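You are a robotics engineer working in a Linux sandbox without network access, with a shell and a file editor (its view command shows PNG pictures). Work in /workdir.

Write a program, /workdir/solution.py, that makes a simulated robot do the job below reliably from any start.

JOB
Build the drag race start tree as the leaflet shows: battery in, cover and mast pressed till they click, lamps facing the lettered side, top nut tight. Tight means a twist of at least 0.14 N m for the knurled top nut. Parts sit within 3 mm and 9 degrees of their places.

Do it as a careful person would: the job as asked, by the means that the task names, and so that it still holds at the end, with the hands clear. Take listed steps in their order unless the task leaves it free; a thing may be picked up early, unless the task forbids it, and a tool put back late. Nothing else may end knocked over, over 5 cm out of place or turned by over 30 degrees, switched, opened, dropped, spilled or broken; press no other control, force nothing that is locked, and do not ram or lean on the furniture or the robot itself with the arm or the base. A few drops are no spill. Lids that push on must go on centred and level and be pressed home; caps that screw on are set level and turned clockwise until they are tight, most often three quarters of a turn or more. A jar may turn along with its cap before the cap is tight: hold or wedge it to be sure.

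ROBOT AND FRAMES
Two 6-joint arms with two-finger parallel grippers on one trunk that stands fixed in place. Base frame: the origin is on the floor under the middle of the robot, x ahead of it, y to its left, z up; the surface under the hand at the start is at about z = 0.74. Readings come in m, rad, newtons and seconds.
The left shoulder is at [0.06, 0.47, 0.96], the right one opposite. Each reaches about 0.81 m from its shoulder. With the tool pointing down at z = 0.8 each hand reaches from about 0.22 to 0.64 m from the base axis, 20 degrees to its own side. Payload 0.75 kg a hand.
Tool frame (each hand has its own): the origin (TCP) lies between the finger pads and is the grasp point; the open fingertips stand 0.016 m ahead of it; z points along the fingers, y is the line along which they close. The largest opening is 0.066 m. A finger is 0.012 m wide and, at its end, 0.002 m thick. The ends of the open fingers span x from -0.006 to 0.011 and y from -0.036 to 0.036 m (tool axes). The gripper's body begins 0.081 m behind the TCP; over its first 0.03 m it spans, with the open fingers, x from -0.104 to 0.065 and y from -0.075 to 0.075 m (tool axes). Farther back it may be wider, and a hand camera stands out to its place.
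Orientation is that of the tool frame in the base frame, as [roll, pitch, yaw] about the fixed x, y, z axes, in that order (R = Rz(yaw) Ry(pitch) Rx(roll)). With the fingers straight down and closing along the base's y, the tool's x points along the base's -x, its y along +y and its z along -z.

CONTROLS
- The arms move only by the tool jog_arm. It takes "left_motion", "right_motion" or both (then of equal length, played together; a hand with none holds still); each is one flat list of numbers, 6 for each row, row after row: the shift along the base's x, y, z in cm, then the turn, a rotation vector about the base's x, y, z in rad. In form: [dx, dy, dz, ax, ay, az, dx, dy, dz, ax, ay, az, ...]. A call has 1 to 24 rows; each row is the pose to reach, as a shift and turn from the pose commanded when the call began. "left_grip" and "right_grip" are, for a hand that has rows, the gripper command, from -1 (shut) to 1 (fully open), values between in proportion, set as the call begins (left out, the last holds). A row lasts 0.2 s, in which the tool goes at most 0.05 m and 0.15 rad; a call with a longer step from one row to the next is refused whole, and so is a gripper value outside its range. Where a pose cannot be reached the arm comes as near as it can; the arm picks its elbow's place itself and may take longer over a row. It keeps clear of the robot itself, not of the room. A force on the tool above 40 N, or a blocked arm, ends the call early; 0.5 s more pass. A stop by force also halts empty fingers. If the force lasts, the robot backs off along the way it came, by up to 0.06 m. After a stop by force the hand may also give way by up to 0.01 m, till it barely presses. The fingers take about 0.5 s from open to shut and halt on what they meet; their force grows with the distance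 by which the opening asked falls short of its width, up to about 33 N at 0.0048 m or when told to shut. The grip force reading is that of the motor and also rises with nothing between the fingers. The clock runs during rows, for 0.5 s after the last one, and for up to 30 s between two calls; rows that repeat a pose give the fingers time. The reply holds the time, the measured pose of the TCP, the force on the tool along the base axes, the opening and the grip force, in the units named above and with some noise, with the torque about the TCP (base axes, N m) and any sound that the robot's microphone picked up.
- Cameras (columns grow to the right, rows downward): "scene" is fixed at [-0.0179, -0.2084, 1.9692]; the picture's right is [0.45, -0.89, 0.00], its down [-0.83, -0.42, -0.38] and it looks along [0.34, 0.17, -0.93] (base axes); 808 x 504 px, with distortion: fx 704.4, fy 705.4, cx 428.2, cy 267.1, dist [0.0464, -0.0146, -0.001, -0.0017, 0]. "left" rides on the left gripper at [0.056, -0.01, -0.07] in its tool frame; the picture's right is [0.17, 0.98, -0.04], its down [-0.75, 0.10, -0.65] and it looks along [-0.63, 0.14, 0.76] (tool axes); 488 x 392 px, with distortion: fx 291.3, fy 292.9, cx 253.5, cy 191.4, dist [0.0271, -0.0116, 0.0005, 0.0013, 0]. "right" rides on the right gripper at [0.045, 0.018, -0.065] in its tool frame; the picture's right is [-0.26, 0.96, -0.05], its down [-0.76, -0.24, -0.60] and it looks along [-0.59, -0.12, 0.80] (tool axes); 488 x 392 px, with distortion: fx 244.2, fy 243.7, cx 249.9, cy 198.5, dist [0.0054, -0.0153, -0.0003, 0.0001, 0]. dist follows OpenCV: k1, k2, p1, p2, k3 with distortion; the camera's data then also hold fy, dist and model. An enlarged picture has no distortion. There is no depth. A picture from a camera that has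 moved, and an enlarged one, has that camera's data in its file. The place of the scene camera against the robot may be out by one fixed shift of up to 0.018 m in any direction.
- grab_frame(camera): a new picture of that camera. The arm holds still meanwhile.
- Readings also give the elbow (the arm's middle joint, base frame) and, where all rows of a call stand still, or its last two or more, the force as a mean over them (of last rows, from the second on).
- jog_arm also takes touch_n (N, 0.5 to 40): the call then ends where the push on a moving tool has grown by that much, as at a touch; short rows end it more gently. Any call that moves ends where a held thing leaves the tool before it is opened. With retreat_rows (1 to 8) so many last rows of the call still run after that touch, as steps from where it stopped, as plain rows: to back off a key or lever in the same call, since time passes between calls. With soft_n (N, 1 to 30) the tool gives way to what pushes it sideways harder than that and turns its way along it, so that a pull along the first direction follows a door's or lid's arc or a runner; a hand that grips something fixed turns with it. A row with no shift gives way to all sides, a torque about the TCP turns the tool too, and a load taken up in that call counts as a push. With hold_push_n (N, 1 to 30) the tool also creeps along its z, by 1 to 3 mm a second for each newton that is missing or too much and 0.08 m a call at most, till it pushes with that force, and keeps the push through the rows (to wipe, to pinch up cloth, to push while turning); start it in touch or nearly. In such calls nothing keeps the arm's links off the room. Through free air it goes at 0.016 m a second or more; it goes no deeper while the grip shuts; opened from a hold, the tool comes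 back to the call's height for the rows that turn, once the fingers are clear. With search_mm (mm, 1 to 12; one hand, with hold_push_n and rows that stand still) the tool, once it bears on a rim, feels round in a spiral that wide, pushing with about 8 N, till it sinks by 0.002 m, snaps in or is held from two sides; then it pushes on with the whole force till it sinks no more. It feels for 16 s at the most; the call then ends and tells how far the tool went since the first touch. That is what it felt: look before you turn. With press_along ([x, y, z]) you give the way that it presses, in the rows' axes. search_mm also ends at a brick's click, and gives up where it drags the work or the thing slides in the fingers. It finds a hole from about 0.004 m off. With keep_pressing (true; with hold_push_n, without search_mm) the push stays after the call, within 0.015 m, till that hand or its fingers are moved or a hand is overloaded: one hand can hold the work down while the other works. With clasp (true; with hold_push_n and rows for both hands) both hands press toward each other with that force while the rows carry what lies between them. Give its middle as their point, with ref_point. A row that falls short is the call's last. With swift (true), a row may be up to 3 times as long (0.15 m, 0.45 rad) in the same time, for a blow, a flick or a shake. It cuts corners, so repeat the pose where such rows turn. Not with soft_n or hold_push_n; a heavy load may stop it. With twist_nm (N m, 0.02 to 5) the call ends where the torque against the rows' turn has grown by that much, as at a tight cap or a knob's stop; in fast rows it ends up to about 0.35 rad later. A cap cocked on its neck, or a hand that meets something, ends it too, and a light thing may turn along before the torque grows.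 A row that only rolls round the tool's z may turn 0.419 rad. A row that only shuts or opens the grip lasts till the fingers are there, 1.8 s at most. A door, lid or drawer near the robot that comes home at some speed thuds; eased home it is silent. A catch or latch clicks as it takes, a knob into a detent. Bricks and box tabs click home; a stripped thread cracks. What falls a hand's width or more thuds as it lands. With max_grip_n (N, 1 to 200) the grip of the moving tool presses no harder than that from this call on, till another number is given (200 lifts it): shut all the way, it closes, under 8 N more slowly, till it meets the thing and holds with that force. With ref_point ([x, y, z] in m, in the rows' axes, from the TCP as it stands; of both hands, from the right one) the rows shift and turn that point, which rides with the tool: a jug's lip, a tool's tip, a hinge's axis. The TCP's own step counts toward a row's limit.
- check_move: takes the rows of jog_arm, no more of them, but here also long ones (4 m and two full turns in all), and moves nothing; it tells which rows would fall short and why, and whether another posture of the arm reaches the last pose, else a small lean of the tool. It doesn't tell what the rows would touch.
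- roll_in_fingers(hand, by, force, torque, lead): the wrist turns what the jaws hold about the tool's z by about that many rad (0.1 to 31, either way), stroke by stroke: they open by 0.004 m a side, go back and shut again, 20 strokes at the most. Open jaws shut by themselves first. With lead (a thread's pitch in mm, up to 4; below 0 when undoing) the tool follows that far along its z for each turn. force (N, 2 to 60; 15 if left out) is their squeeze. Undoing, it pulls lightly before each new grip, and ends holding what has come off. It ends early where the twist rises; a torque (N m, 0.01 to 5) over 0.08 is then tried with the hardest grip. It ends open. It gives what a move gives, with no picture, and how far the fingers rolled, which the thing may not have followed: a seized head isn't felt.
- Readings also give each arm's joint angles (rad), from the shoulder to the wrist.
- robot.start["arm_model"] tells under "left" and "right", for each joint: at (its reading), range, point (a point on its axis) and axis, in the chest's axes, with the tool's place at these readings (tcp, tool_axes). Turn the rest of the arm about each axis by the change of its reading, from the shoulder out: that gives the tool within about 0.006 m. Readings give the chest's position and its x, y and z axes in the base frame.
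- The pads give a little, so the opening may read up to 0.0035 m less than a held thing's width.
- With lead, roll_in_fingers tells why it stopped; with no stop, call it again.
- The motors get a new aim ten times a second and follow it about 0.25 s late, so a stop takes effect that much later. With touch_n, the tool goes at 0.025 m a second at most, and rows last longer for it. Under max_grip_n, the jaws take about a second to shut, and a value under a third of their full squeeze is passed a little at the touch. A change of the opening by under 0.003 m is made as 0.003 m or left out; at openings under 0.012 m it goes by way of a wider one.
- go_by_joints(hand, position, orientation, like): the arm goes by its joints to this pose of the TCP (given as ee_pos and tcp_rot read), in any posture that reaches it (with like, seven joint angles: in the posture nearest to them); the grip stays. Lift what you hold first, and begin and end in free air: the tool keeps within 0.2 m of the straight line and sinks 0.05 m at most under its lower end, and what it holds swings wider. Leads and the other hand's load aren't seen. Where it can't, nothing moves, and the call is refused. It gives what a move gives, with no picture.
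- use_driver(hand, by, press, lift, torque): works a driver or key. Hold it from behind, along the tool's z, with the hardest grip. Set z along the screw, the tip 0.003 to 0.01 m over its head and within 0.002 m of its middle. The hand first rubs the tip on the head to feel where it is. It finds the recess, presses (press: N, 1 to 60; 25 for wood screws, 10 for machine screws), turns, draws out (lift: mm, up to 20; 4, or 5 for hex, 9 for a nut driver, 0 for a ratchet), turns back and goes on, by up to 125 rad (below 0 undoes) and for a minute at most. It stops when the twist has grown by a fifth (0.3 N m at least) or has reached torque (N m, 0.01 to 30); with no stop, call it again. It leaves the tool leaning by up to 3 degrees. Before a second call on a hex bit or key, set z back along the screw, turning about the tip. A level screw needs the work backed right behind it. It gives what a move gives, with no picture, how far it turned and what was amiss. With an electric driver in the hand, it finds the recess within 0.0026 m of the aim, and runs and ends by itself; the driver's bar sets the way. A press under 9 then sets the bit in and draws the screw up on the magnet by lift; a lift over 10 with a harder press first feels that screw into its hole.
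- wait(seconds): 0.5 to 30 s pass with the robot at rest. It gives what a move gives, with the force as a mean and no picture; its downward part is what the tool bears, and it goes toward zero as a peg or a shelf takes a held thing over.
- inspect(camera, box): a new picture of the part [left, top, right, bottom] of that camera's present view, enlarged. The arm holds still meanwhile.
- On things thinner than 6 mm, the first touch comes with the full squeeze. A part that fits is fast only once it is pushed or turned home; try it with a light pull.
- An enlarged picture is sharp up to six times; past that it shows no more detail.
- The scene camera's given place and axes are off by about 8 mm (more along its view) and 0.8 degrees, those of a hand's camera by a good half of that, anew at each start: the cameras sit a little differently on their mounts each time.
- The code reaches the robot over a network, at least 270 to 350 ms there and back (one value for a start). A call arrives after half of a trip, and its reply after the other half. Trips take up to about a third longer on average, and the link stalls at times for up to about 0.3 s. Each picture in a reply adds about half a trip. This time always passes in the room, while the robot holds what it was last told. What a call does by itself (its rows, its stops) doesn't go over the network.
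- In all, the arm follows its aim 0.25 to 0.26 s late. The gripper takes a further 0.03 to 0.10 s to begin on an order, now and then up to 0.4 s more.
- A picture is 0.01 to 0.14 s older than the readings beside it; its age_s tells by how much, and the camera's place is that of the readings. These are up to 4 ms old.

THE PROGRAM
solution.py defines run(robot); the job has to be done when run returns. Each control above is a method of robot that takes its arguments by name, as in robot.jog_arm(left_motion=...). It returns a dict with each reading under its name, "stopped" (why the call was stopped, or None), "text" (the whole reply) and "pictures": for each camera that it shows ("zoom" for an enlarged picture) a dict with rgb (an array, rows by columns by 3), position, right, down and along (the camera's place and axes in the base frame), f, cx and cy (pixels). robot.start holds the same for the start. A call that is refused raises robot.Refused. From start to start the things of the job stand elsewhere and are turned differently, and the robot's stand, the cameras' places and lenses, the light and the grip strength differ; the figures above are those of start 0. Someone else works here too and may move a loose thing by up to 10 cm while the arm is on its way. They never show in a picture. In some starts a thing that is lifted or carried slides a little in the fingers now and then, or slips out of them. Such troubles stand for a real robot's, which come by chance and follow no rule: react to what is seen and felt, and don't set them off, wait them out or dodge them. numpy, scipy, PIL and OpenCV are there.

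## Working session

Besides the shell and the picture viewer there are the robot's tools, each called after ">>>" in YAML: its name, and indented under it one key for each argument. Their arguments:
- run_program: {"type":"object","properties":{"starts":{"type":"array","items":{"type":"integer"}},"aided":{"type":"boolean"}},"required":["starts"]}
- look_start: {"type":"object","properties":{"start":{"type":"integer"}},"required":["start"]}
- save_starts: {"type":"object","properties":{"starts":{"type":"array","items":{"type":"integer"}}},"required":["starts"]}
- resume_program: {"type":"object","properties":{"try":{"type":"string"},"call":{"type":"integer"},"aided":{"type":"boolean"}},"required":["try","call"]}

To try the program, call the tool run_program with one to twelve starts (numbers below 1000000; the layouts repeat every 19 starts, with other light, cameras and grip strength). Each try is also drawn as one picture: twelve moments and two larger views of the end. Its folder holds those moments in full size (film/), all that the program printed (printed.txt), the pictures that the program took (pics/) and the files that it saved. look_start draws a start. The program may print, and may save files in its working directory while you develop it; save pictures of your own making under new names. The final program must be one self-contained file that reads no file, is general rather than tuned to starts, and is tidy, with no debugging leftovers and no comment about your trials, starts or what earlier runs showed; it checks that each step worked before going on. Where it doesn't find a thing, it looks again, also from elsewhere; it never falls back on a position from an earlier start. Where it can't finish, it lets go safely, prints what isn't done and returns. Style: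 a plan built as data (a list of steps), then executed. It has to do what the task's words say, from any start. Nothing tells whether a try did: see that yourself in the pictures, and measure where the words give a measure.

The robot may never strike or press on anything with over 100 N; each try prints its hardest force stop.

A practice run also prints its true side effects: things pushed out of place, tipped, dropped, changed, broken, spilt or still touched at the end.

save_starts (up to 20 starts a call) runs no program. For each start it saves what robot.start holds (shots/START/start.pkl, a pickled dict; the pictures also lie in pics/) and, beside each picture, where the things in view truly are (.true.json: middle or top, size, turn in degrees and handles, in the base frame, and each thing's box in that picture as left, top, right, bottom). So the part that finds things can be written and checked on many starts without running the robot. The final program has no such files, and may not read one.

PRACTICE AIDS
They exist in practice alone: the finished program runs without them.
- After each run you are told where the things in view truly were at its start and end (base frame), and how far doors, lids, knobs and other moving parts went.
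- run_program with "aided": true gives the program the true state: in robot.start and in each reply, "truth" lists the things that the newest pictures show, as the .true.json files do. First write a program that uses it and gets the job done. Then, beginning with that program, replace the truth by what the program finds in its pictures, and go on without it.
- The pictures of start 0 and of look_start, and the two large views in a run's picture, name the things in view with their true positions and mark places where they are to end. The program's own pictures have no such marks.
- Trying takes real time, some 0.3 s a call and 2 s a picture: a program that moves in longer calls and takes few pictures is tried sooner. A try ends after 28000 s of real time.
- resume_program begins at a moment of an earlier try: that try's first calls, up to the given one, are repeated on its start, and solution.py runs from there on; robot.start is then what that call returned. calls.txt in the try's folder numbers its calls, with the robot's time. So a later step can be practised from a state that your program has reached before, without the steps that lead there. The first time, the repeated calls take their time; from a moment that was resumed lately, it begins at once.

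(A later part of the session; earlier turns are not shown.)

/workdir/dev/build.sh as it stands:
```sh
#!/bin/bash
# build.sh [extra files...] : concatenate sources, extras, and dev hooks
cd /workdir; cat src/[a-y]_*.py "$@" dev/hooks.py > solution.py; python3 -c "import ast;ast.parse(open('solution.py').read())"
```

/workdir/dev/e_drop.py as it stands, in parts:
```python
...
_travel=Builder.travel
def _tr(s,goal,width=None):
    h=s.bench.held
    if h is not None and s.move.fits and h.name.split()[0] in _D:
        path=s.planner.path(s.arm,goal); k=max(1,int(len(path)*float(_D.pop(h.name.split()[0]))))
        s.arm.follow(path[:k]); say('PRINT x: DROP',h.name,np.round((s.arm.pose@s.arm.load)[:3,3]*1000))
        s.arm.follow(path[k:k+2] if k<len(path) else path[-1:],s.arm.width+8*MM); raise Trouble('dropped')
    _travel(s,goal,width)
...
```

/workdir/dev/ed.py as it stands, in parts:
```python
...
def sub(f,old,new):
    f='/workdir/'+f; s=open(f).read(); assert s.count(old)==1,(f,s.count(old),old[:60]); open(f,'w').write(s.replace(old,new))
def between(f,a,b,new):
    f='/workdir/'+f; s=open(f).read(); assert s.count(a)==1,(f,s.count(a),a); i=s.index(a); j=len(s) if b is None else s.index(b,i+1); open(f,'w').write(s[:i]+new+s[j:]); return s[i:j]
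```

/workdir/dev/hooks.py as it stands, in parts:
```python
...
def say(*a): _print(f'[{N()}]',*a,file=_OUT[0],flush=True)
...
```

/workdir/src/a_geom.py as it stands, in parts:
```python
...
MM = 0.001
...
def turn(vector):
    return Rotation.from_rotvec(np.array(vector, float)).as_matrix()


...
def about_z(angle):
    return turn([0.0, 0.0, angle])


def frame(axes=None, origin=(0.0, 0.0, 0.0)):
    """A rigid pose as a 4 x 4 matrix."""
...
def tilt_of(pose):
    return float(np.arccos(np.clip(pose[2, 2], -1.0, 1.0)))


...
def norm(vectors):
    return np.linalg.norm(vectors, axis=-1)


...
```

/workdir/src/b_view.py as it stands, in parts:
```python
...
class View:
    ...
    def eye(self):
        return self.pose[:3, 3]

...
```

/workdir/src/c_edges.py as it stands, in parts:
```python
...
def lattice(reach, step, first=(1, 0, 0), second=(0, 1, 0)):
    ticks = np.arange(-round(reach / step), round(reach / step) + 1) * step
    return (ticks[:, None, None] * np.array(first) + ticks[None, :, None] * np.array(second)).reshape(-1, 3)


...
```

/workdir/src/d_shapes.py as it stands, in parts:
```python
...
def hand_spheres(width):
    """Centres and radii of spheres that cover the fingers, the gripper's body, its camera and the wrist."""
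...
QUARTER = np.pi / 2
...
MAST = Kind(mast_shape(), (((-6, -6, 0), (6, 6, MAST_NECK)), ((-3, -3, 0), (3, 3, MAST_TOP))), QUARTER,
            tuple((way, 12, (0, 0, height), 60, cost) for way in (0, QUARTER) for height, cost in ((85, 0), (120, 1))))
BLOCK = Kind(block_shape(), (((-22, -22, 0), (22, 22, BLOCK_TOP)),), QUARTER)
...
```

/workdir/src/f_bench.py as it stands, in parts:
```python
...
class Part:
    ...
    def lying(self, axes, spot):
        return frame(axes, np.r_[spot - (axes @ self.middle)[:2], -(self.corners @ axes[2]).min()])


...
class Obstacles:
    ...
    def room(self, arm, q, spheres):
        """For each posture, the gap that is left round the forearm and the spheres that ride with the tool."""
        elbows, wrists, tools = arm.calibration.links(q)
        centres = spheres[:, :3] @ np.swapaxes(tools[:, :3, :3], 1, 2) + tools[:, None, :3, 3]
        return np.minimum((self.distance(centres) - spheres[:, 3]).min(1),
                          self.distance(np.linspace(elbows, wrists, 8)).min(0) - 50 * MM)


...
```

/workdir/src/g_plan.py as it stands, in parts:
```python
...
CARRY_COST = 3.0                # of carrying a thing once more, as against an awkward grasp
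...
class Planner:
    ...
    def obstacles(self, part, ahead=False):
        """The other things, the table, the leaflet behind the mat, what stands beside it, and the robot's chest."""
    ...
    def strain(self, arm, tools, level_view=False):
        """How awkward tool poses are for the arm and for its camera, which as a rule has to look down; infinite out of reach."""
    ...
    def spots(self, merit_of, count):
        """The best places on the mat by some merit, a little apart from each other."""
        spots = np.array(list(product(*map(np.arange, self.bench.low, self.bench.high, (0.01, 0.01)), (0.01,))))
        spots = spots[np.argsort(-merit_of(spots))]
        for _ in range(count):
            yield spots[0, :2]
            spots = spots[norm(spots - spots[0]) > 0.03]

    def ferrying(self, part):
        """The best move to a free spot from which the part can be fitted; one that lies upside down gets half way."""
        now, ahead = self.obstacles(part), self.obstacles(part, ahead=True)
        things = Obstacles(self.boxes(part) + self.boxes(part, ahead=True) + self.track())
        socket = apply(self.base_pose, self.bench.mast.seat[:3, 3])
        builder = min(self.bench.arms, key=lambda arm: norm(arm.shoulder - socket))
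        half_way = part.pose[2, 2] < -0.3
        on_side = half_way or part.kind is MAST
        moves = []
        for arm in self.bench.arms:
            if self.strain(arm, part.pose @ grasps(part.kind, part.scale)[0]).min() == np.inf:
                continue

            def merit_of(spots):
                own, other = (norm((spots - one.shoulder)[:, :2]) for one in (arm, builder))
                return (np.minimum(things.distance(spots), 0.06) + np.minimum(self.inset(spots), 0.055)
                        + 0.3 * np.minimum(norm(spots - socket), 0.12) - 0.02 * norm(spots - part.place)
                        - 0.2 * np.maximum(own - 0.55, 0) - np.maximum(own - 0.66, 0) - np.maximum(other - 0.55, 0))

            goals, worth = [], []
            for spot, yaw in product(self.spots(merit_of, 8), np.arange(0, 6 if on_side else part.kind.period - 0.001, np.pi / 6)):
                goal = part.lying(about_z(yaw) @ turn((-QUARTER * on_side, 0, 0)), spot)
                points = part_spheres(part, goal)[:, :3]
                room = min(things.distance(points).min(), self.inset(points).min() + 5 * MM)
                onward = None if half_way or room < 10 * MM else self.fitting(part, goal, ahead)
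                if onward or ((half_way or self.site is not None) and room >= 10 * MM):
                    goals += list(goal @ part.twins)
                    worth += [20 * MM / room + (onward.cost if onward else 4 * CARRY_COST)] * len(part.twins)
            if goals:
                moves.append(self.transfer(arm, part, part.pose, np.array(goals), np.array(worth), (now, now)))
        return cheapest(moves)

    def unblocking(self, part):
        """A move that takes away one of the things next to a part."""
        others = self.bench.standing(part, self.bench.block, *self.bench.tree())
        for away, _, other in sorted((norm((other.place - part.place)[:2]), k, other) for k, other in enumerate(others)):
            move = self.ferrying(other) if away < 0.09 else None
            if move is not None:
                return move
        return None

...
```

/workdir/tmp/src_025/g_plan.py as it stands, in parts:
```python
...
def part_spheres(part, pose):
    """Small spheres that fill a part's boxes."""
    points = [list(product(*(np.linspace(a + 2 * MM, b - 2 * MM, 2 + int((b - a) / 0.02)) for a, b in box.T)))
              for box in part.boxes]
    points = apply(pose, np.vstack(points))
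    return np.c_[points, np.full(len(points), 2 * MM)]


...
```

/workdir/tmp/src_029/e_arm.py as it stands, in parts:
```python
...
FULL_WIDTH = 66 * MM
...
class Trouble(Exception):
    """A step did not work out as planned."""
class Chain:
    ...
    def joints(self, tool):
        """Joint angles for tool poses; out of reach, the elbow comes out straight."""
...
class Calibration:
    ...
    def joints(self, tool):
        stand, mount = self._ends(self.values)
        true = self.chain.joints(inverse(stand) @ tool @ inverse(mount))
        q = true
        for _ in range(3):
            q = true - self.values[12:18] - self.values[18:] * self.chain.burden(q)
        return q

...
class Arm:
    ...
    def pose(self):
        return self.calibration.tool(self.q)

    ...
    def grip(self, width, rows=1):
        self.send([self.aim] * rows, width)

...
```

```bash
cd /workdir && cat > tmp/e.py <<'EOF'
exec(open('/workdir/dev/ed.py').read())
G='src/g_plan.py'
sub(G,'''        """The best move to a free spot from which the part can be fitted; one that lies upside down gets half way."""''',
'''        """The best move to a free spot from which the part can be fitted.

        A part that lies upside down gets half way, and a fallen one may be let go leaning, to tip the rest of the way.
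        """''')
sub(G,'''        on_side = half_way or part.kind is MAST
''','''        on_side = half_way or part.kind is MAST
        face, fallen = turn((-QUARTER * on_side, 0, 0)), tilt_of(part.pose) > 0.4
        leans = [lean for lean in lattice(0.5, 0.5) if np.count_nonzero(lean) <= (fallen and part.kind is not MAST)]
        yaws = np.arange(0, 6 if on_side or fallen else part.kind.period - 0.001, np.pi / 6)
''')
between(G,'            for spot, yaw in product(self.spots(merit_of, 8)','                points = part_spheres(part, goal)','''            for spot, yaw in product(self.spots(merit_of, 8), yaws):
                goal = part.lying(about_z(yaw) @ face, spot)
''')
sub(G,'''                    goals += list(goal @ part.twins)
                    worth += [20 * MM / room + (onward.cost if onward else 4 * CARRY_COST)] * len(part.twins)
''','''                    for lean, twin in product(leans, part.twins):
                        goals.append(part.lying(about_z(yaw) @ turn(lean) @ face, spot) @ twin)
                        worth.append(20 * MM / room + 8 * norm(lean) + (onward.cost if onward else 4 * CARRY_COST))
''')
sub('src/d_shapes.py',"(0, 0, height), 60, cost)","(0, 0, height), 105, cost)")
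sub(G,'''            move = self.ferrying(other) if away < 0.09 else None
            if move is not None:''','''            move = self.ferrying(other) if away < 0.09 else None
            if move is not None and norm((move.goal - part.pose)[:2, 3]) > away + 0.015:''')
EOF
python3 tmp/e.py; export OMP_NUM_THREADS=1; python3 dev/t45.py 0 > tmp/o0.txt & python3 dev/t45.py 1 > tmp/o1.txt; wait; cat tmp/o0.txt tmp/o1.txt | tr -d "'" | grep -v "mast.*OK"
```

```text
221 battery 5 OK  [batte r w48 t75 c19, batte r w26 t0 c4F] 2s [ 0.34 -0.04]
221 cover 2 OK  [cover r w39 t135 c24, cover r w39 t105 c15, cover r w39 t60 c15, cover r w39 t15 c3F] 2s [0.41 0.02]
221 green pod 3 OK  [green r w22 t46 c21, green r w22 t15 c3F] 1s [ 0.53 -0.08]
221 nut 1 OK  [nut r w27 t60 c18, nut r w27 t0 c5F] 28s [0.39 0.12]
226 battery 5 OK  [batte l w48 t75 c22, batte r w26 t15 c9F] 2s [0.28 0.15]
226 cover 3 BAD [mast r w12 t60 c30, None] 2s [ 0.45 -0.17]
226 green pod 4 OK  [green r w58 t75 c23, green r w22 t0 c4F] 3s [ 0.31 -0.1 ]
226 nut 2 OK  [nut r w27 t135 c24, nut r w27 t105 c17, nut r w27 t75 c19, nut r w27 t0 c4F] 26s [ 0.3 -0.2]
236 battery 2 OK  [batte r w26 t165 c24, batte r w26 t105 c15, batte r w26 t75 c13, batte r w26 t15 c3F] 2s [ 0.35 -0.12]
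236 cover 3 OK  [cover l w61 t60 c26, cover r w39 t0 c4F] 1s [0.55 0.23]
236 green pod 2 OK  [green l w58 t165 c31, green r w58 t90 c19, green r w58 t45 c16, green r w22 t0 c4F] 1s [0.35 0.28]
236 nut 1 BAD [None] 24s [0.35 0.21]
238 battery 1 OK  [batte l w26 t75 c15, batte r w26 t0 c4F] 1s [0.5  0.16]
238 cover 2 OK  [cover r w39 t165 c24, cover r w39 t120 c17, cover r w39 t75 c20, cover r w39 t15 c5F] 3s [ 0.51 -0.3 ]
238 mast 1 BAD [None] 0s [ 0.61 -0.14]
238 green pod 3 OK  [green r w22 t46 c25, green r w22 t15 c3F] 1s [ 0.41 -0.26]
238 nut 2 OK  [nut r w27 t135 c24, nut r w27 t105 c16, nut r w27 t60 c16, nut r w27 t0 c5F] 16s [ 0.43 -0.33]
21 24
223 battery 3 OK  [batte r w48 t75 c19, batte r w26 t0 c5F] 3s [ 0.34 -0.05]
223 cover 2 OK  [cover r w39 t150 c25, cover r w39 t105 c15, cover r w39 t60 c13, cover r w39 t15 c3F] 2s [ 0.33 -0.11]
223 green pod 4 OK  [green l w58 t75 c19, green r w22 t0 c5F] 2s [0.42 0.29]
223 nut 1 OK  [nut r w27 t75 c20, nut r w27 t0 c4F] 14s [ 0.36 -0.17]
230 battery 2 OK  [batte l w26 t165 c25, batte l w26 t120 c18, batte r w26 t75 c14, batte r w26 t30 c6, batte r w26 t0 c1F] 5s [0.38 0.19]
230 cover 2 OK  [cover r w39 t165 c24, cover r w39 t120 c16, cover r w39 t75 c15, cover r w39 t15 c3F] 4s [ 0.37 -0.15]
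230 green pod 5 OK  [green l w22 t45 c18, green r w22 t15 c3F] 1s [0.41 0.27]
230 nut 2 OK  [nut l w27 t135 c24, nut r w27 t90 c16, nut r w27 t60 c14, nut r w27 t0 c5F] 28s [0.29 0.22]
237 battery 3 OK  [batte l w48 t75 c20, batte l w26 t0 c5F] 1s [0.4  0.29]
237 cover 1 OK  [cover l w39 t45 c13, cover l w39 t15 c4F] 2s [0.5  0.29]
237 mast 1 BAD [None] 0s [0.58 0.15]
237 green pod 4 OK  [green l w58 t45 c15, green l w58 t15 c6F] 1s [0.36 0.36]
237 nut 2 OK  [nut r w26 t135 c24, nut l w26 t105 c17, nut l w26 t75 c13, nut l w26 t0 c4F] 18s [0.37 0.07]
219 battery 1 OK  [batte l w26 t75 c18, batte r w26 t0 c6F] 1s [0.46 0.14]
219 cover 2 BAD [cover r w39 t165 c25, cover r w39 t105 c16, None] 2s [ 0.5  -0.24]
219 green pod 4 OK  [green r w58 t45 c19, green r w58 t15 c7F] 1s [ 0.55 -0.16]
219 nut 1 OK  [nut r w27 t75 c19, nut r w27 t15 c5, nut r w27 t0 c2F] 26s [ 0.43 -0.33]
22 24
```

```bash
cd /workdir && python3 - <<'EOF'
s=open('dev/e_drop.py').read()
a=s.index('_DROPS='); b=s.index('_K=')
s=s[:a]+"""_DROPS={221:'battery:1 cover:1 mast:0.5',230:'battery:-1 cover:0.5 mast:0.15',223:'battery:-2 cover:-1 mast:0.1',210:'mast:1 red:0.5',
        213:'red:0.6 green:1 nut:0.5',214:'red:-1 green:-2 nut:-1',215:'red:0.3 green:0.8 nut:0.3',208:'cover:-2 mast:0.12 red:-2'}
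"""+s[b:]
s=s.replace("""        path=s.planner.path""","""        if float(_D[h.name.split()[0]])<0:
            ax=np.eye(3)[-int(_D.pop(h.name.split()[0]))-1]; a=s.arm; ob=s.planner.obstacles(h)
            for z,ang in product((0.06,0.09,0.12,0.16),(1.1,-1.1)):
                t=frame(a.pose[:3,:3]@turn(ax*ang),np.r_[a.pose[:2,3],z])
                if s.planner.strain(a,t,True)<np.inf and ob.room(a,a.calibration.joints(t[None]),np.vstack([hand_spheres(a.width+0.01),part_spheres(h,a.load)]))[0]>0.006: _travel(s,t); break
            say('PRINT x: DROP tumble',h.name,z,ang); a.grip(FULL_WIDTH,3); raise Trouble('dropped')
        path=s.planner.path""")
open('dev/e_drop.py','w').write(s)
EOF
dev/build.sh dev/e_drop.py; OMP_NUM_THREADS=1 timeout 550 python3 dev/t36.py 2>&1 | tail -8
```

```text
(no output)
```

```bash
cd /workdir && cat dev/t36.py
```

```text
# offline: first scene survey of runs: t36.py run...
exec(open('/workdir/dev/rs.py').read())
SC=json.load(open('tmp/scales.json'))
def first(run):
    b,_=at(run,3); L=pickle.load(open(f'/workdir/runs/{run}/log.pkl','rb')); idx=[]
    for i,(c,k,_) in enumerate(L):
        if c=='inspect' and k['camera']=='scene': idx.append(i)
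        elif idx: break
    views=[view_at(run,i,b) for i in idx]
    b=Builder(b.link.robot,[s.part for s in make_plan() if s.part])
    for v in views: v.pose=b.bench.scene
    b.bench._scene_views=lambda p:views
    return b,b.bench.find_mat()
if __name__=='__main__':
  V='-v' in sys.argv
  _c=Bench._candidates
  def c(s,v,p,*a):
    r=_c(s,v,p,*a)
    if V: print('   ',p.name,'%.3f'%p.scale,' '.join('%.2f/%d/%.3f'%(x.share,x.count,x.scale*p.scale) for x in r))
    return r
  Bench._candidates=c
  for run in sys.argv[1:]:
    if run=='-v': continue
    t0=time.time(); b,o=first(run); B=b.bench; B.find(o); true=SC[str(int(run.split('start')[1])%19)]
    print(run,'eye',np.round(B.scene[:3,3],2),'scale err %.1f%%'%(100*(B.base.scale/true-1)),B.sized,'missing',[p.name for p in B.missing()],'unseen',np.round(B.unseen*1000),'%.0fs'%(time.time()-t0),flush=True)
```

```bash
cd /workdir && export OMP_NUM_THREADS=1; python3 dev/t36.py 029_start206 029_start218 029_start219 029_start221 > tmp/o0.txt 2>&1 & python3 dev/t36.py 029_start223 029_start226 029_start230 029_start237 > tmp/o1.txt 2>&1; wait; cat tmp/o0.txt tmp/o1.txt; for s in 206 218 219 221 223 226 230 237; do grep -m1 "find: missing" runs/029_start$s/trace.txt; done
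```

```text
029_start206 eye [0.08 0.67 0.31] scale err 0.2% True missing [] unseen [  0. 220.] 41s
029_start218 eye [0.2  0.08 0.96] scale err 0.5% True missing ['base'] unseen [0. 0.] 16s
029_start219 eye [ 0.24 -0.07  0.94] scale err 0.5% True missing [] unseen [0. 0.] 17s
029_start221 eye [ 0.12 -0.14  0.9 ] scale err 0.8% True missing [] unseen [0. 0.] 14s
029_start223 eye [0.05 0.36 1.22] scale err 0.7% True missing ['white pod'] unseen [0. 0.] 15s
029_start226 eye [ 0.15 -0.18  0.91] scale err 0.5% True missing [] unseen [0. 0.] 17s
029_start230 eye [-0.09 -0.36  0.7 ] scale err 0.3% True missing [] unseen [0. 0.] 15s
029_start237 eye [0.13 0.15 0.94] scale err 0.5% True missing [] unseen [0. 0.] 17s
[10] find: missing ['amber pod'] scale 0.962
[16] find: missing [] scale 0.992
[15] find: missing [] scale 1.040
[14] find: missing [] scale 1.044
[15] find: missing ['white pod'] scale 0.971
[15] find: missing [] scale 1.050
[13] find: missing [] scale 0.927
[15] find: missing [] scale 0.993
```

>>> run_program:
  starts: [221,230,223,210,213,214,215,208]

```text
start 221: the program ran to its end; ended at 504 s after 192 calls; force stops 0; side effects: none; picture: runs/031_start221/film.png
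truly, at the start (base frame, m): start tree base middle [0.321, -0.367, 0.762], turned -18.0 degrees; block battery middle [0.317, -0.113, 0.752], turned -126.0 degrees; red lamp pod middle [0.38, -0.022, 0.754], turned 177.0 degrees; green lamp pod middle [0.52, -0.205, 0.754], turned 77.0 degrees; amber lamp pod middle [0.305, -0.25, 0.754], turned -124.0 degrees; amber lamp pod middle [0.413, -0.246, 0.754], turned -119.0 degrees; amber lamp pod middle [0.49, -0.073, 0.754], turned -152.0 degrees; white lamp pod middle [0.368, 0.099, 0.754], turned 68.0 degrees; battery cover middle [0.399, -0.098, 0.755], turned 41.0 degrees; square mast middle [0.44, -0.332, 0.83], turned -102.0 degrees; knurled top nut middle [0.431, 0.058, 0.753], turned 152.0 degrees; boxed car middle [0.326, -0.549, 0.756], turned 19.0 degrees; flat teal box left front ear middle [0.253, -0.622, 0.743], turned to -0.0 degrees (shut 90.0, open 0.0); flat teal box left side middle [0.344, -0.641, 0.743], turned to 0.0 degrees (shut 90.0, open 0.0); flat teal box left back ear middle [0.432, -0.66, 0.743], turned to 0.0 degrees (shut 90.0, open 0.0); start tree leaflet middle [0.654, -0.219, 0.874], turned -103.0 degrees
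truly, at the end (base frame, m): start tree base middle [0.321, -0.367, 0.762], turned -18.0 degrees; block battery middle [0.361, -0.38, 0.771], turned -18.0 degrees; red lamp pod middle [0.38, -0.022, 0.754], turned 177.0 degrees; green lamp pod middle [0.52, -0.205, 0.754], turned 77.0 degrees; amber lamp pod middle [0.305, -0.25, 0.754], turned -124.0 degrees; amber lamp pod middle [0.413, -0.246, 0.754], turned -119.0 degrees; amber lamp pod middle [0.49, -0.073, 0.754], turned -152.0 degrees; white lamp pod middle [0.368, 0.099, 0.754], turned 68.0 degrees; battery cover middle [0.478, -0.417, 0.755], turned -19.0 degrees; square mast middle [0.44, -0.332, 0.83], turned -102.0 degrees; knurled top nut middle [0.431, 0.058, 0.753], turned 152.0 degrees; flat teal box inner wall middle [0.187, -0.708, 0.743], turned to 0.0 degrees (shut 90.0, open 0.0); flat teal box right front ear middle [0.213, -0.814, 0.743], turned to -0.0 degrees (shut 90.0, open 0.0); flat teal box wall top middle [0.211, -0.713, 0.743], turned to -0.0 degrees (shut 90.0, open 0.0); flat teal box front wall middle [0.235, -0.718, 0.743], turned to -0.0 degrees (shut 90.0, open 0.0); flat teal box right side middle [0.304, -0.833, 0.743], turned to 0.0 degrees (shut 90.0, open 0.0)
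truly, parts that move: flat teal box left front ear turns from 90 (shut) to 0 (open) degrees: -0 at the start, -0 to -0 on the way, -0 at the end; flat teal box left side turns from 90 (shut) to 0 (open) degrees: 0 at the start, 0 to 0 on the way, 0 at the end; flat teal box left back ear turns from 90 (shut) to 0 (open) degrees: 0 at the start, 0 to 0 on the way, 0 at the end; flat teal box inner wall turns from 90 (shut) to 0 (open) degrees: 0 at the start, 0 to 0 on the way, 0 at the end; flat teal box wall top turns from 90 (shut) to 0 (open) degrees: -0 at the start, -0 to -0 on the way, -0 at the end; flat teal box front wall turns from 90 (shut) to 0 (open) degrees: -0 at the start, -0 to -0 on the way, -0 at the end; flat teal box right side turns from 90 (shut) to 0 (open) degrees: 0 at the start, 0 to 0 on the way, 0 at the end; flat teal box right front ear turns from 90 (shut) to 0 (open) degrees: -0 at the start, -0 to -0 on the way, -0 at the end
[192] Not done: press the cover on till it clicks; press
[192] END real 723 s cpu 158 s

start 230: the program ran to its end; ended at 1406 s after 505 calls; force stops 0; side effects: none; picture: runs/031_start230/film.png
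truly, at the start (base frame, m): start tree base middle [0.496, -0.014, 0.766], turned -106.0 degrees; block battery middle [0.442, 0.161, 0.757], turned 45.0 degrees; red lamp pod middle [0.509, 0.097, 0.758], turned -93.0 degrees; green lamp pod middle [0.462, 0.217, 0.758], turned -43.0 degrees; amber lamp pod middle [0.353, 0.047, 0.758], turned 79.0 degrees; amber lamp pod middle [0.327, -0.049, 0.758], turned 54.0 degrees; amber lamp pod middle [0.275, -0.232, 0.758], turned 152.0 degrees; white lamp pod middle [0.438, 0.087, 0.758], turned 175.0 degrees; battery cover middle [0.411, 0.008, 0.759], turned 43.0 degrees; square mast middle [0.442, -0.176, 0.827], turned -100.0 degrees; knurled top nut middle [0.355, 0.173, 0.758], turned 115.0 degrees; boxed car middle [0.372, -0.364, 0.794], turned 72.0 degrees; start tree leaflet middle [0.66, -0.025, 0.88], turned -101.0 degrees
truly, at the end (base frame, m): start tree base middle [0.311, -0.043, 0.766], turned -106.0 degrees; block battery middle [0.3, -0.078, 0.774], turned -106.0 degrees; red lamp pod middle [0.509, 0.097, 0.758], turned -93.0 degrees; green lamp pod middle [0.462, 0.217, 0.758], turned -43.0 degrees; amber lamp pod middle [0.331, 0.11, 0.758], turned 139.0 degrees; amber lamp pod middle [0.289, -0.156, 0.758], turned -162.0 degrees; amber lamp pod middle [0.275, -0.232, 0.758], turned 152.0 degrees; white lamp pod middle [0.438, 0.087, 0.758], turned 175.0 degrees; battery cover middle [0.443, -0.05, 0.759], turned -70.0 degrees; square mast middle [0.442, -0.176, 0.827], turned -100.0 degrees; knurled top nut middle [0.355, 0.173, 0.758], turned 115.0 degrees; flat teal box right front ear middle [0.227, -0.663, 0.749], turned to -0.0 degrees (shut 90.0, open 0.0); boxed car middle [0.29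, -0.779, 0.76], turned -10.0 degrees; flat teal box right side middle [0.319, -0.68, 0.749], turned to 0.0 degrees (shut 90.0, open 0.0); flat teal box middle [0.337, -0.584, 0.749], turned -100.0 degrees
truly, parts that move: flat teal box back wall turns from 90 (shut) to 0 (open) degrees: -0 at the start, -0 to -0 on the way, -0 at the end; flat teal box left back ear turns from 90 (shut) to 0 (open) degrees: 0 at the start, 0 to 0 on the way, 0 at the end; flat teal box lid turns from 90 (shut) to 0 (open) degrees: -0 at the start, -0 to -0 on the way, -0 at the end; flat teal box right back ear turns from 90 (shut) to 0 (open) degrees: 0 at the start, 0 to 0 on the way, 0 at the end; flat teal box inner wall turns from 90 (shut) to 0 (open) degrees: 0 at the start, 0 to 0 on the way, 0 at the end; flat teal box wall top turns from 90 (shut) to 0 (open) degrees: -0 at the start, -0 to -0 on the way, -0 at the end; flat teal box front wall turns from 90 (shut) to 0 (open) degrees: -0 at the start, -0 to -0 on the way, -0 at the end; flat teal box right side turns from 90 (shut) to 0 (open) degrees: 0 at the start, 0 to 0 on the way, 0 at the end
[499] Not done: press the cover on till it clicks; press
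[505] END real 1576 s cpu 265 s

start 223: the program ran to its end; ended at 1268 s after 440 calls; force stops 0; side effects: none; picture: runs/031_start223/film.png
truly, at the start (base frame, m): start tree base middle [0.454, -0.115, 0.757], turned -97.0 degrees; block battery middle [0.318, -0.12, 0.747], turned 86.0 degrees; red lamp pod middle [0.442, 0.083, 0.749], turned 54.0 degrees; green lamp pod middle [0.467, 0.191, 0.749], turned -70.0 degrees; amber lamp pod middle [0.349, 0.11, 0.749], turned 47.0 degrees; amber lamp pod middle [0.549, 0.127, 0.749], turned -108.0 degrees; amber lamp pod middle [0.472, 0.024, 0.749], turned -39.0 degrees; white lamp pod middle [0.446, -0.286, 0.749], turned -148.0 degrees; battery cover middle [0.368, -0.018, 0.749], turned -135.0 degrees; square mast middle [0.442, -0.223, 0.82], turned -102.0 degrees; knurled top nut middle [0.326, -0.271, 0.748], turned 25.0 degrees; boxed car middle [0.295, -0.407, 0.779], turned -84.0 degrees; start tree leaflet middle [0.664, -0.061, 0.87], turned -102.0 degrees; flat teal box left side middle [0.344, -0.531, 0.738], turned to 0.0 degrees (shut 90.0, open 0.0); flat teal box left front ear middle [0.253, -0.512, 0.738], turned to -0.0 degrees (shut 90.0, open 0.0); flat teal box left back ear middle [0.432, -0.551, 0.738], turned to 0.0 degrees (shut 90.0, open 0.0)
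truly, at the end (base frame, m): start tree base middle [0.414, -0.104, 0.757], turned -96.0 degrees; block battery middle [0.41, -0.143, 0.765], turned -96.0 degrees; red lamp pod middle [0.442, 0.083, 0.749], turned 54.0 degrees; green lamp pod middle [0.467, 0.191, 0.749], turned -70.0 degrees; amber lamp pod middle [0.349, 0.11, 0.749], turned 47.0 degrees; amber lamp pod middle [0.549, 0.127, 0.749], turned -108.0 degrees; amber lamp pod middle [0.472, 0.024, 0.749], turned -39.0 degrees; white lamp pod middle [0.446, -0.286, 0.749], turned -148.0 degrees; battery cover middle [0.28, -0.159, 0.749], turned -132.0 degrees; square mast middle [0.442, -0.223, 0.82], turned -102.0 degrees; knurled top nut middle [0.326, -0.271, 0.748], turned 25.0 degrees; flat teal box right front ear middle [0.212, -0.703, 0.738], turned to -0.0 degrees (shut 90.0, open 0.0); boxed car middle [0.27, -0.82, 0.75], turned -12.0 degrees; flat teal box inner wall middle [0.186, -0.597, 0.738], turned to 0.0 degrees (shut 90.0, open 0.0); flat teal box right side middle [0.302, -0.723, 0.738], turned to 0.0 degrees (shut 90.0, open 0.0); flat teal box wall top middle [0.21, -0.603, 0.738], turned to -0.0 degrees (shut 90.0, open 0.0)
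truly, parts that move: flat teal box left side turns from 90 (shut) to 0 (open) degrees: 0 at the start, 0 to 0 on the way, 0 at the end; flat teal box left front ear turns from 90 (shut) to 0 (open) degrees: -0 at the start, -0 to -0 on the way, -0 at the end; flat teal box left back ear turns from 90 (shut) to 0 (open) degrees: 0 at the start, 0 to 0 on the way, 0 at the end; flat teal box back wall turns from 90 (shut) to 0 (open) degrees: -0 at the start, -0 to -0 on the way, -0 at the end; flat teal box right side turns from 90 (shut) to 0 (open) degrees: 0 at the start, 0 to 0 on the way, 0 at the end; flat teal box right front ear turns from 90 (shut) to 0 (open) degrees: -0 at the start, -0 to -0 on the way, -0 at the end; flat teal box inner wall turns from 90 (shut) to 0 (open) degrees: 0 at the start, 0 to 0 on the way, 0 at the end; flat teal box wall top turns from 90 (shut) to 0 (open) degrees: -0 at the start, -0 to -0 on the way, -0 at the end
[435] Not done: press the cover on till it clicks; press
[440] END real 1472 s cpu 254 s

start 210: the program ran to its end; ended at 604 s after 226 calls; force stops 0; side effects: none; picture: runs/031_start210/film.png
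truly, at the start (base frame, m): start tree base middle [0.464, -0.212, 0.768], turned 68.0 degrees; block battery middle [0.264, -0.178, 0.758], turned 173.0 degrees; red lamp pod middle [0.488, -0.027, 0.759], turned -131.0 degrees; green lamp pod middle [0.364, -0.122, 0.759], turned 171.0 degrees; amber lamp pod middle [0.426, 0.048, 0.759], turned -131.0 degrees; amber lamp pod middle [0.307, 0.054, 0.759], turned -141.0 degrees; amber lamp pod middle [0.3, -0.055, 0.759], turned -66.0 degrees; white lamp pod middle [0.353, -0.307, 0.759], turned -1.0 degrees; battery cover middle [0.348, -0.203, 0.76], turned -29.0 degrees; square mast middle [0.429, -0.354, 0.833], turned -100.0 degrees; knurled top nut middle [0.364, -0.024, 0.759], turned 11.0 degrees; start tree leaflet middle [0.636, -0.24, 0.88], turned -99.0 degrees
truly, at the end (base frame, m): start tree base middle [0.465, -0.212, 0.768], turned 68.0 degrees; red lamp pod middle [0.456, -0.24, 0.797], turned 68.0 degrees; green lamp pod middle [0.364, -0.122, 0.759], turned 171.0 degrees; amber lamp pod middle [0.426, 0.048, 0.759], turned -131.0 degrees; amber lamp pod middle [0.307, 0.054, 0.759], turned -141.0 degrees; amber lamp pod middle [0.3, -0.055, 0.759], turned -66.0 degrees; white lamp pod middle [0.353, -0.307, 0.759], turned -1.0 degrees; battery cover middle [0.48, -0.175, 0.778], turned -113.0 degrees; square mast middle [0.453, -0.239, 0.846], turned -22.0 degrees; knurled top nut middle [0.364, -0.024, 0.759], turned 11.0 degrees; start tree leaflet middle [0.636, -0.24, 0.88], turned -99.0 degrees; model workshop leaflet middle [0.824, -0.396, 0.88], turned 80.0 degrees
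truly, parts that move: flat teal box left side turns from 90 (shut) to 0 (open) degrees: 0 at the start, 0 to 0 on the way, 0 at the end; flat teal box left front ear turns from 90 (shut) to 0 (open) degrees: -0 at the start, -0 to -0 on the way, -0 at the end; flat teal box left back ear turns from 90 (shut) to 0 (open) degrees: 0 at the start, 0 to 0 on the way, 0 at the end; flat teal box back wall turns from 90 (shut) to 0 (open) degrees: -0 at the start, -0 to -0 on the way, -0 at the end; flat teal box left lid wing turns from 90 (shut) to 0 (open) degrees: 0 at the start, 0 to 0 on the way, 0 at the end
[226] END real 783 s cpu 83 s

start 213: the program ran to its end; ended at 2793 s after 579 calls; force stops 0; side effects: tree lamp on the floor; picture: runs/031_start213/film.png
truly, at the start (base frame, m): start tree base middle [0.488, 0.195, 0.768], turned -83.0 degrees; block battery middle [0.336, -0.007, 0.758], turned -177.0 degrees; red lamp pod middle [0.403, -0.021, 0.76], turned 137.0 degrees; green lamp pod middle [0.287, 0.25, 0.76], turned -120.0 degrees; amber lamp pod middle [0.431, 0.044, 0.76], turned 153.0 degrees; amber lamp pod middle [0.452, 0.308, 0.76], turned 59.0 degrees; amber lamp pod middle [0.346, 0.091, 0.76], turned -51.0 degrees; white lamp pod middle [0.522, 0.041, 0.76], turned 96.0 degrees; battery cover middle [0.389, -0.149, 0.761], turned 149.0 degrees; square mast middle [0.473, -0.087, 0.836], turned -90.0 degrees; knurled top nut middle [0.486, -0.014, 0.759], turned -66.0 degrees; boxed car middle [0.462, -0.284, 0.767], turned 26.0 degrees; flat teal box left front ear middle [0.354, -0.41, 0.749], turned to -0.0 degrees (shut 90.0, open 0.0); start tree leaflet middle [0.666, 0.085, 0.88], turned -90.0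 degrees; flat teal box left side middle [0.446, -0.409, 0.749], turned to 0.0 degrees (shut 90.0, open 0.0)
truly, at the end (base frame, m): start tree base middle [0.483, 0.198, 0.768], turned -85.0 degrees; block battery middle [0.487, 0.157, 0.778], turned -85.0 degrees; red lamp pod middle [0.477, 0.229, 0.799], turned -86.0 degrees; green lamp pod middle [0.61, 0.346, 0.018], turned -125.0 degrees; amber lamp pod middle [0.413, -0.009, 0.76], turned -85.0 degrees; amber lamp pod middle [0.452, 0.308, 0.76], turned 59.0 degrees; amber lamp pod middle [0.342, 0.095, 0.76], turned -56.0 degrees; white lamp pod middle [0.522, 0.041, 0.76], turned 96.0 degrees; battery cover middle [0.487, 0.156, 0.779], turned -85.0 degrees; square mast middle [0.481, 0.229, 0.85], turned -86.0 degrees; knurled top nut middle [0.486, -0.014, 0.759], turned -66.0 degrees; flat teal box right front ear middle [0.355, -0.606, 0.749], turned to -0.0 degrees (shut 90.0, open 0.0); flat teal box inner wall middle [0.307, -0.509, 0.749], turned to 0.0 degrees (shut 90.0, open 0.0); boxed car middle [0.458, -0.758, 0.761], turned -10.0 degrees
truly, parts that move: flat teal box left front ear turns from 90 (shut) to 0 (open) degrees: -0 at the start, -0 to -0 on the way, -0 at the end; flat teal box left side turns from 90 (shut) to 0 (open) degrees: 0 at the start, 0 to 0 on the way, 0 at the end; flat teal box right side turns from 90 (shut) to 0 (open) degrees: 0 at the start, 0 to 0 on the way, 0 at the end; flat teal box right front ear turns from 90 (shut) to 0 (open) degrees: -0 at the start, -0 to -0 on the way, -0 at the end; flat teal box front wall turns from 90 (shut) to 0 (open) degrees: -0 at the start, -0 to -0 on the way, -0 at the end; flat teal box right back ear turns from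 90 (shut) to 0 (open) degrees: 0 at the start, 0 to 0 on the way, 0 at the end; flat teal box inner wall turns from 90 (shut) to 0 (open) degrees: 0 at the start, 0 to 0 on the way, 0 at the end; flat teal box wall top turns from 90 (shut) to 0 (open) degrees: -0 at the start, -0 to -0 on the way, -0 at the end
[574] Not done: slide on lamp pod 2 (green); slide on la
[579] END real 3543 s cpu 1351 s

start 214: the program ran to its end; ended at 1841 s after 749 calls; force stops 0; side effects: none; picture: runs/031_start214/film.png
truly, at the start (base frame, m): start tree base middle [0.409, -0.145, 0.76], turned -7.0 degrees; block battery middle [0.414, 0.094, 0.749], turned -146.0 degrees; red lamp pod middle [0.344, 0.024, 0.751], turned 107.0 degrees; green lamp pod middle [0.498, 0.011, 0.751], turned 160.0 degrees; amber lamp pod middle [0.284, -0.165, 0.751], turned -122.0 degrees; amber lamp pod middle [0.422, 0.026, 0.751], turned -126.0 degrees; amber lamp pod middle [0.268, -0.352, 0.751], turned -96.0 degrees; white lamp pod middle [0.531, 0.101, 0.751], turned -147.0 degrees; battery cover middle [0.361, -0.244, 0.752], turned -62.0 degrees; square mast middle [0.475, -0.265, 0.825], turned -96.0 degrees; knurled top nut middle [0.533, -0.281, 0.75], turned 114.0 degrees; start tree leaflet middle [0.686, -0.118, 0.872], turned -96.0 degrees; boxed car middle [0.372, -0.518, 0.752], turned 7.0 degrees; flat teal box left front ear middle [0.317, -0.572, 0.74], turned to -0.0 degrees (shut 90.0, open 0.0); flat teal box left side middle [0.41, -0.582, 0.74], turned to 0.0 degrees (shut 90.0, open 0.0)
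truly, at the end (base frame, m): start tree base middle [0.408, -0.145, 0.76], turned -7.0 degrees; block battery middle [0.449, -0.15, 0.768], turned -7.0 degrees; red lamp pod middle [0.378, -0.145, 0.789], turned -7.0 degrees; green lamp pod middle [0.378, -0.145, 0.81], turned -7.0 degrees; amber lamp pod middle [0.378, -0.145, 0.831], turned -7.0 degrees; amber lamp pod middle [0.378, -0.145, 0.873], turned -7.0 degrees; amber lamp pod middle [0.378, -0.145, 0.852], turned -7.0 degrees; white lamp pod middle [0.378, -0.145, 0.895], turned -7.0 degrees; battery cover middle [0.448, -0.15, 0.77], turned -8.0 degrees; knurled top nut middle [0.379, -0.141, 0.916], turned 60.0 degrees; start tree leaflet middle [0.686, -0.118, 0.872], turned -96.0 degrees; boxed car middle [0.372, -0.518, 0.752], turned 7.0 degrees
truly, parts that move: flat teal box left front ear turns from 90 (shut) to 0 (open) degrees: -0 at the start, -0 to -0 on the way, -0 at the end; flat teal box left side turns from 90 (shut) to 0 (open) degrees: 0 at the start, 0 to 0 on the way, 0 at the end; flat teal box front wall turns from 90 (shut) to 0 (open) degrees: -0 at the start, -0 to -0 on the way, -0 at the end; flat teal box wall top turns from 90 (shut) to 0 (open) degrees: -0 at the start, -0 to -0 on the way, -0 at the end; flat teal box inner wall turns from 90 (shut) to 0 (open) degrees: 0 at the start, 0 to 0 on the way, 0 at the end; flat teal box right front ear turns from 90 (shut) to 0 (open) degrees: -0 at the start, -0 to -0 on the way, -0 at the end; flat teal box left back ear turns from 90 (shut) to 0 (open) degrees: 0 at the start, 0 to 0 on the way, 0 at the end; flat teal box back wall turns from 90 (shut) to 0 (open) degrees: -0 at the start, -0 to -0 on the way, -0 at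 the end
[749] END real 2575 s cpu 177 s

start 215: the program ran to its end; ended at 1627 s after 696 calls; force stops 0; side effects: none; picture: runs/031_start215/film.png
truly, at the start (base frame, m): start tree base middle [0.411, -0.244, 0.762], turned 42.0 degrees; block battery middle [0.46, 0.001, 0.752], turned 103.0 degrees; red lamp pod middle [0.38, -0.121, 0.754], turned 29.0 degrees; green lamp pod middle [0.515, -0.094, 0.754], turned -14.0 degrees; amber lamp pod middle [0.316, -0.024, 0.754], turned 58.0 degrees; amber lamp pod middle [0.53, 0.002, 0.754], turned 77.0 degrees; amber lamp pod middle [0.302, -0.144, 0.754], turned 84.0 degrees; white lamp pod middle [0.266, -0.226, 0.754], turned -134.0 degrees; battery cover middle [0.333, -0.334, 0.755], turned -120.0 degrees; square mast middle [0.428, -0.367, 0.822], turned -103.0 degrees; knurled top nut middle [0.307, -0.383, 0.754], turned -97.0 degrees; boxed car middle [0.361, -0.605, 0.757], turned 44.0 degrees; flat teal box left side middle [0.327, -0.674, 0.744], turned to 0.0 degrees (shut 90.0, open 0.0); flat teal box left front ear middle [0.236, -0.653, 0.744], turned to -0.0 degrees (shut 90.0, open 0.0); flat teal box left back ear middle [0.415, -0.694, 0.744], turned to 0.0 degrees (shut 90.0, open 0.0); flat teal box middle [0.305, -0.769, 0.744], turned -103.0 degrees
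truly, at the end (base frame, m): start tree base middle [0.411, -0.246, 0.762], turned 40.0 degrees; block battery middle [0.44, -0.222, 0.77], turned 40.0 degrees; red lamp pod middle [0.392, -0.267, 0.789], turned 40.0 degrees; green lamp pod middle [0.392, -0.266, 0.809], turned 40.0 degrees; amber lamp pod middle [0.392, -0.266, 0.867], turned 40.0 degrees; amber lamp pod middle [0.392, -0.266, 0.847], turned 40.0 degrees; amber lamp pod middle [0.392, -0.266, 0.828], turned 40.0 degrees; white lamp pod middle [0.392, -0.267, 0.886], turned 40.0 degrees; battery cover middle [0.439, -0.222, 0.772], turned 40.0 degrees; knurled top nut middle [0.39, -0.264, 0.906], turned -138.0 degrees; start tree leaflet middle [0.655, -0.245, 0.876], turned -103.0 degrees; boxed car middle [0.361, -0.605, 0.757], turned 44.0 degrees
truly, parts that move: flat teal box left side turns from 90 (shut) to 0 (open) degrees: 0 at the start, 0 to 0 on the way, 0 at the end; flat teal box left front ear turns from 90 (shut) to 0 (open) degrees: -0 at the start, -0 to -0 on the way, -0 at the end; flat teal box left back ear turns from 90 (shut) to 0 (open) degrees: 0 at the start, 0 to 0 on the way, 0 at the end; flat teal box front wall turns from 90 (shut) to 0 (open) degrees: -0 at the start, -0 to -0 on the way, -0 at the end; flat teal box inner wall turns from 90 (shut) to 0 (open) degrees: 0 at the start, 0 to 0 on the way, 0 at the end; flat teal box wall top turns from 90 (shut) to 0 (open) degrees: -0 at the start, -0 to -0 on the way, -0 at the end; flat teal box right front ear turns from 90 (shut) to 0 (open) degrees: -0 at the start, -0 to -0 on the way, -0 at the end; flat teal box back wall turns from 90 (shut) to 0 (open) degrees: -0 at the start, -0 to -0 on the way,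 -0 at the end
[696] END real 2651 s cpu 174 s

start 208: the program ran to its end; ended at 1307 s after 482 calls; force stops 0; side effects: none; picture: runs/031_start208/film.png
truly, at the start (base frame, m): start tree base middle [0.469, -0.006, 0.755], turned 2.0 degrees; block battery middle [0.393, 0.171, 0.745], turned -153.0 degrees; red lamp pod middle [0.386, -0.091, 0.747], turned 29.0 degrees; green lamp pod middle [0.455, 0.123, 0.747], turned -68.0 degrees; amber lamp pod middle [0.5, 0.276, 0.747], turned -107.0 degrees; amber lamp pod middle [0.328, -0.231, 0.746], turned 159.0 degrees; amber lamp pod middle [0.511, 0.078, 0.747], turned 63.0 degrees; white lamp pod middle [0.354, 0.252, 0.747], turned 132.0 degrees; battery cover middle [0.343, 0.076, 0.748], turned -155.0 degrees; square mast middle [0.485, -0.127, 0.818], turned -95.0 degrees; knurled top nut middle [0.341, 0.138, 0.746], turned 23.0 degrees; start tree leaflet middle [0.683, 0.018, 0.868], turned -94.0 degrees; boxed car middle [0.403, -0.359, 0.749], turned -33.0 degrees; flat teal box left front ear middle [0.334, -0.437, 0.737], turned to -0.0 degrees (shut 90.0, open 0.0)
truly, at the end (base frame, m): start tree base middle [0.376, -0.013, 0.755], turned 1.0 degrees; block battery middle [0.414, -0.012, 0.764], turned 1.0 degrees; red lamp pod middle [0.347, -0.017, 0.783], turned 1.0 degrees; green lamp pod middle [0.455, 0.123, 0.747], turned -68.0 degrees; amber lamp pod middle [0.5, 0.276, 0.747], turned -107.0 degrees; amber lamp pod middle [0.328, -0.231, 0.746], turned 159.0 degrees; amber lamp pod middle [0.511, 0.078, 0.747], turned 63.0 degrees; white lamp pod middle [0.354, 0.252, 0.747], turned 132.0 degrees; battery cover middle [0.414, -0.012,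 0.765], turned -179.0 degrees; square mast middle [0.347, -0.014, 0.83], turned 1.0 degrees; knurled top nut middle [0.341, 0.138, 0.746], turned 23.0 degrees; start tree leaflet middle [0.683, 0.018, 0.868], turned -94.0 degrees; boxed car middle [0.403, -0.359, 0.749], turned -33.0 degrees
truly, parts that move: flat teal box left front ear turns from 90 (shut) to 0 (open) degrees: -0 at the start, -0 to -0 on the way, -0 at the end; flat teal box right side turns from 90 (shut) to 0 (open) degrees: 0 at the start, 0 to 0 on the way, 0 at the end; flat teal box right back ear turns from 90 (shut) to 0 (open) degrees: 0 at the start, 0 to 0 on the way, 0 at the end; flat teal box back wall turns from 90 (shut) to 0 (open) degrees: -0 at the start, -0 to -0 on the way, -0 at the end; flat teal box right front ear turns from 90 (shut) to 0 (open) degrees: -0 at the start, -0 to -0 on the way, -0 at the end; flat teal box inner wall turns from 90 (shut) to 0 (open) degrees: 0 at the start, 0 to 0 on the way, 0 at the end; flat teal box wall top turns from 90 (shut) to 0 (open) degrees: -0 at the start, -0 to -0 on the way, -0 at the end; flat teal box front wall turns from 90 (shut) to 0 (open) degrees: -0 at the start, -0 to -0 on the way, -0 at the end
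[482] END real 1500 s cpu 187 s
```

```bash
cd /workdir && dev/sm 031 | grep -v "heard: thud" | grep -v " dropped"
```

```text
--- 208  
 1 [75] the left arm was stopped: stopped in row 5 (left hand): the held thing left the tool
 1 [92] the battery is not to be seen where it was
 1 [148] DROP tumble cover 0.06 -1.1
 1 [249] DROP mast [498. -92. 30.]
 1 [289] the fingers do not hold the mast
 3 [305] the mast lies otherwise than it seemed
 1 [393] DROP tumble red pod 0.06 1.1
 1 [431] the red pod lies otherwise than it seemed
 1 [482] ALL RECOVERED
--- 210  
 1 [119] DROP mast [ 497. -143. 55.]
 1 [180] DROP red pod [479. -20. 189.]
 1 [226] ALL RECOVERED
--- 213  
 1 [45] the battery is not to be seen where it was
 2 [108] the battery does not sit in its place
 1 [278] DROP red pod [445. 102. 158.]
 1 [351] DROP green pod [498. 219. 202.]
 1 [369] the green pod is not to be seen where it was
 1 [424] the green pod was not found
 1 [465] the green pod is not to be seen where it was
 1 [519] the green pod was not found
 1 [546] the green pod lies otherwise than it seemed
 1 [557] the fingers do not hold the green pod
 1 [574] the green pod lies otherwise than it seemed
--- 214 [744] TWIST 0.23 5.0 i 0.91/132 [-0.1 -0.2 0.6 0.6 -0.8 -0. ]
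 1 [174] the red pod is not to be seen where it was
 1 [226] DROP tumble red pod 0.09 1.1
 1 [310] DROP tumble green pod 0.16 -1.1
 1 [537] DROP tumble nut 0.09 -1.1
 1 [749] ALL RECOVERED
--- 215 [691] TWIST 0.22 5.0 i 0.96/134 [-0. 0.1 1.2 -0.3 0.1 -0.2]
 1 [156] DROP red pod [407. -53. 63.]
 1 [177] the fingers do not hold the red pod
 1 [230] DROP green pod [ 466. -140. 192.]
 1 [404] DROP nut [ 385. -313. 84.]
 1 [696] ALL RECOVERED
--- 221  
 1 [52] DROP battery [ 393. -281. 60.]
 1 [69] the battery lies otherwise than it seemed
 1 [117] the cover is not to be seen where it was
 1 [143] DROP cover [ 453. -297. 60.]
 6 [157] no way was found to move the cover
--- 223  
 1 [92] DROP tumble battery 0.09 -1.1
 1 [154] DROP tumble cover 0.09 1.1
 2 [193] the cover lies otherwise than it seemed
 2 [230] the fingers do not hold the cover
 1 [378] the cover cannot be grasped
 2 [391] the fingers do not hold the cover
--- 230  
 1 [61] the amber pod is not to be seen where it was
 1 [162] DROP tumble battery 0.06 -1.1
 1 [220] DROP cover [ 350. -101. 46.]
 1 [267] the fingers do not hold the cover
 1 [307] the cover lies otherwise than it seemed
 1 [344] the fingers do not hold the cover
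 1 [383] the cover lies otherwise than it seemed
 2 [416] the fingers do not hold the cover
 1 [499] the cover lies otherwise than it seemed
```

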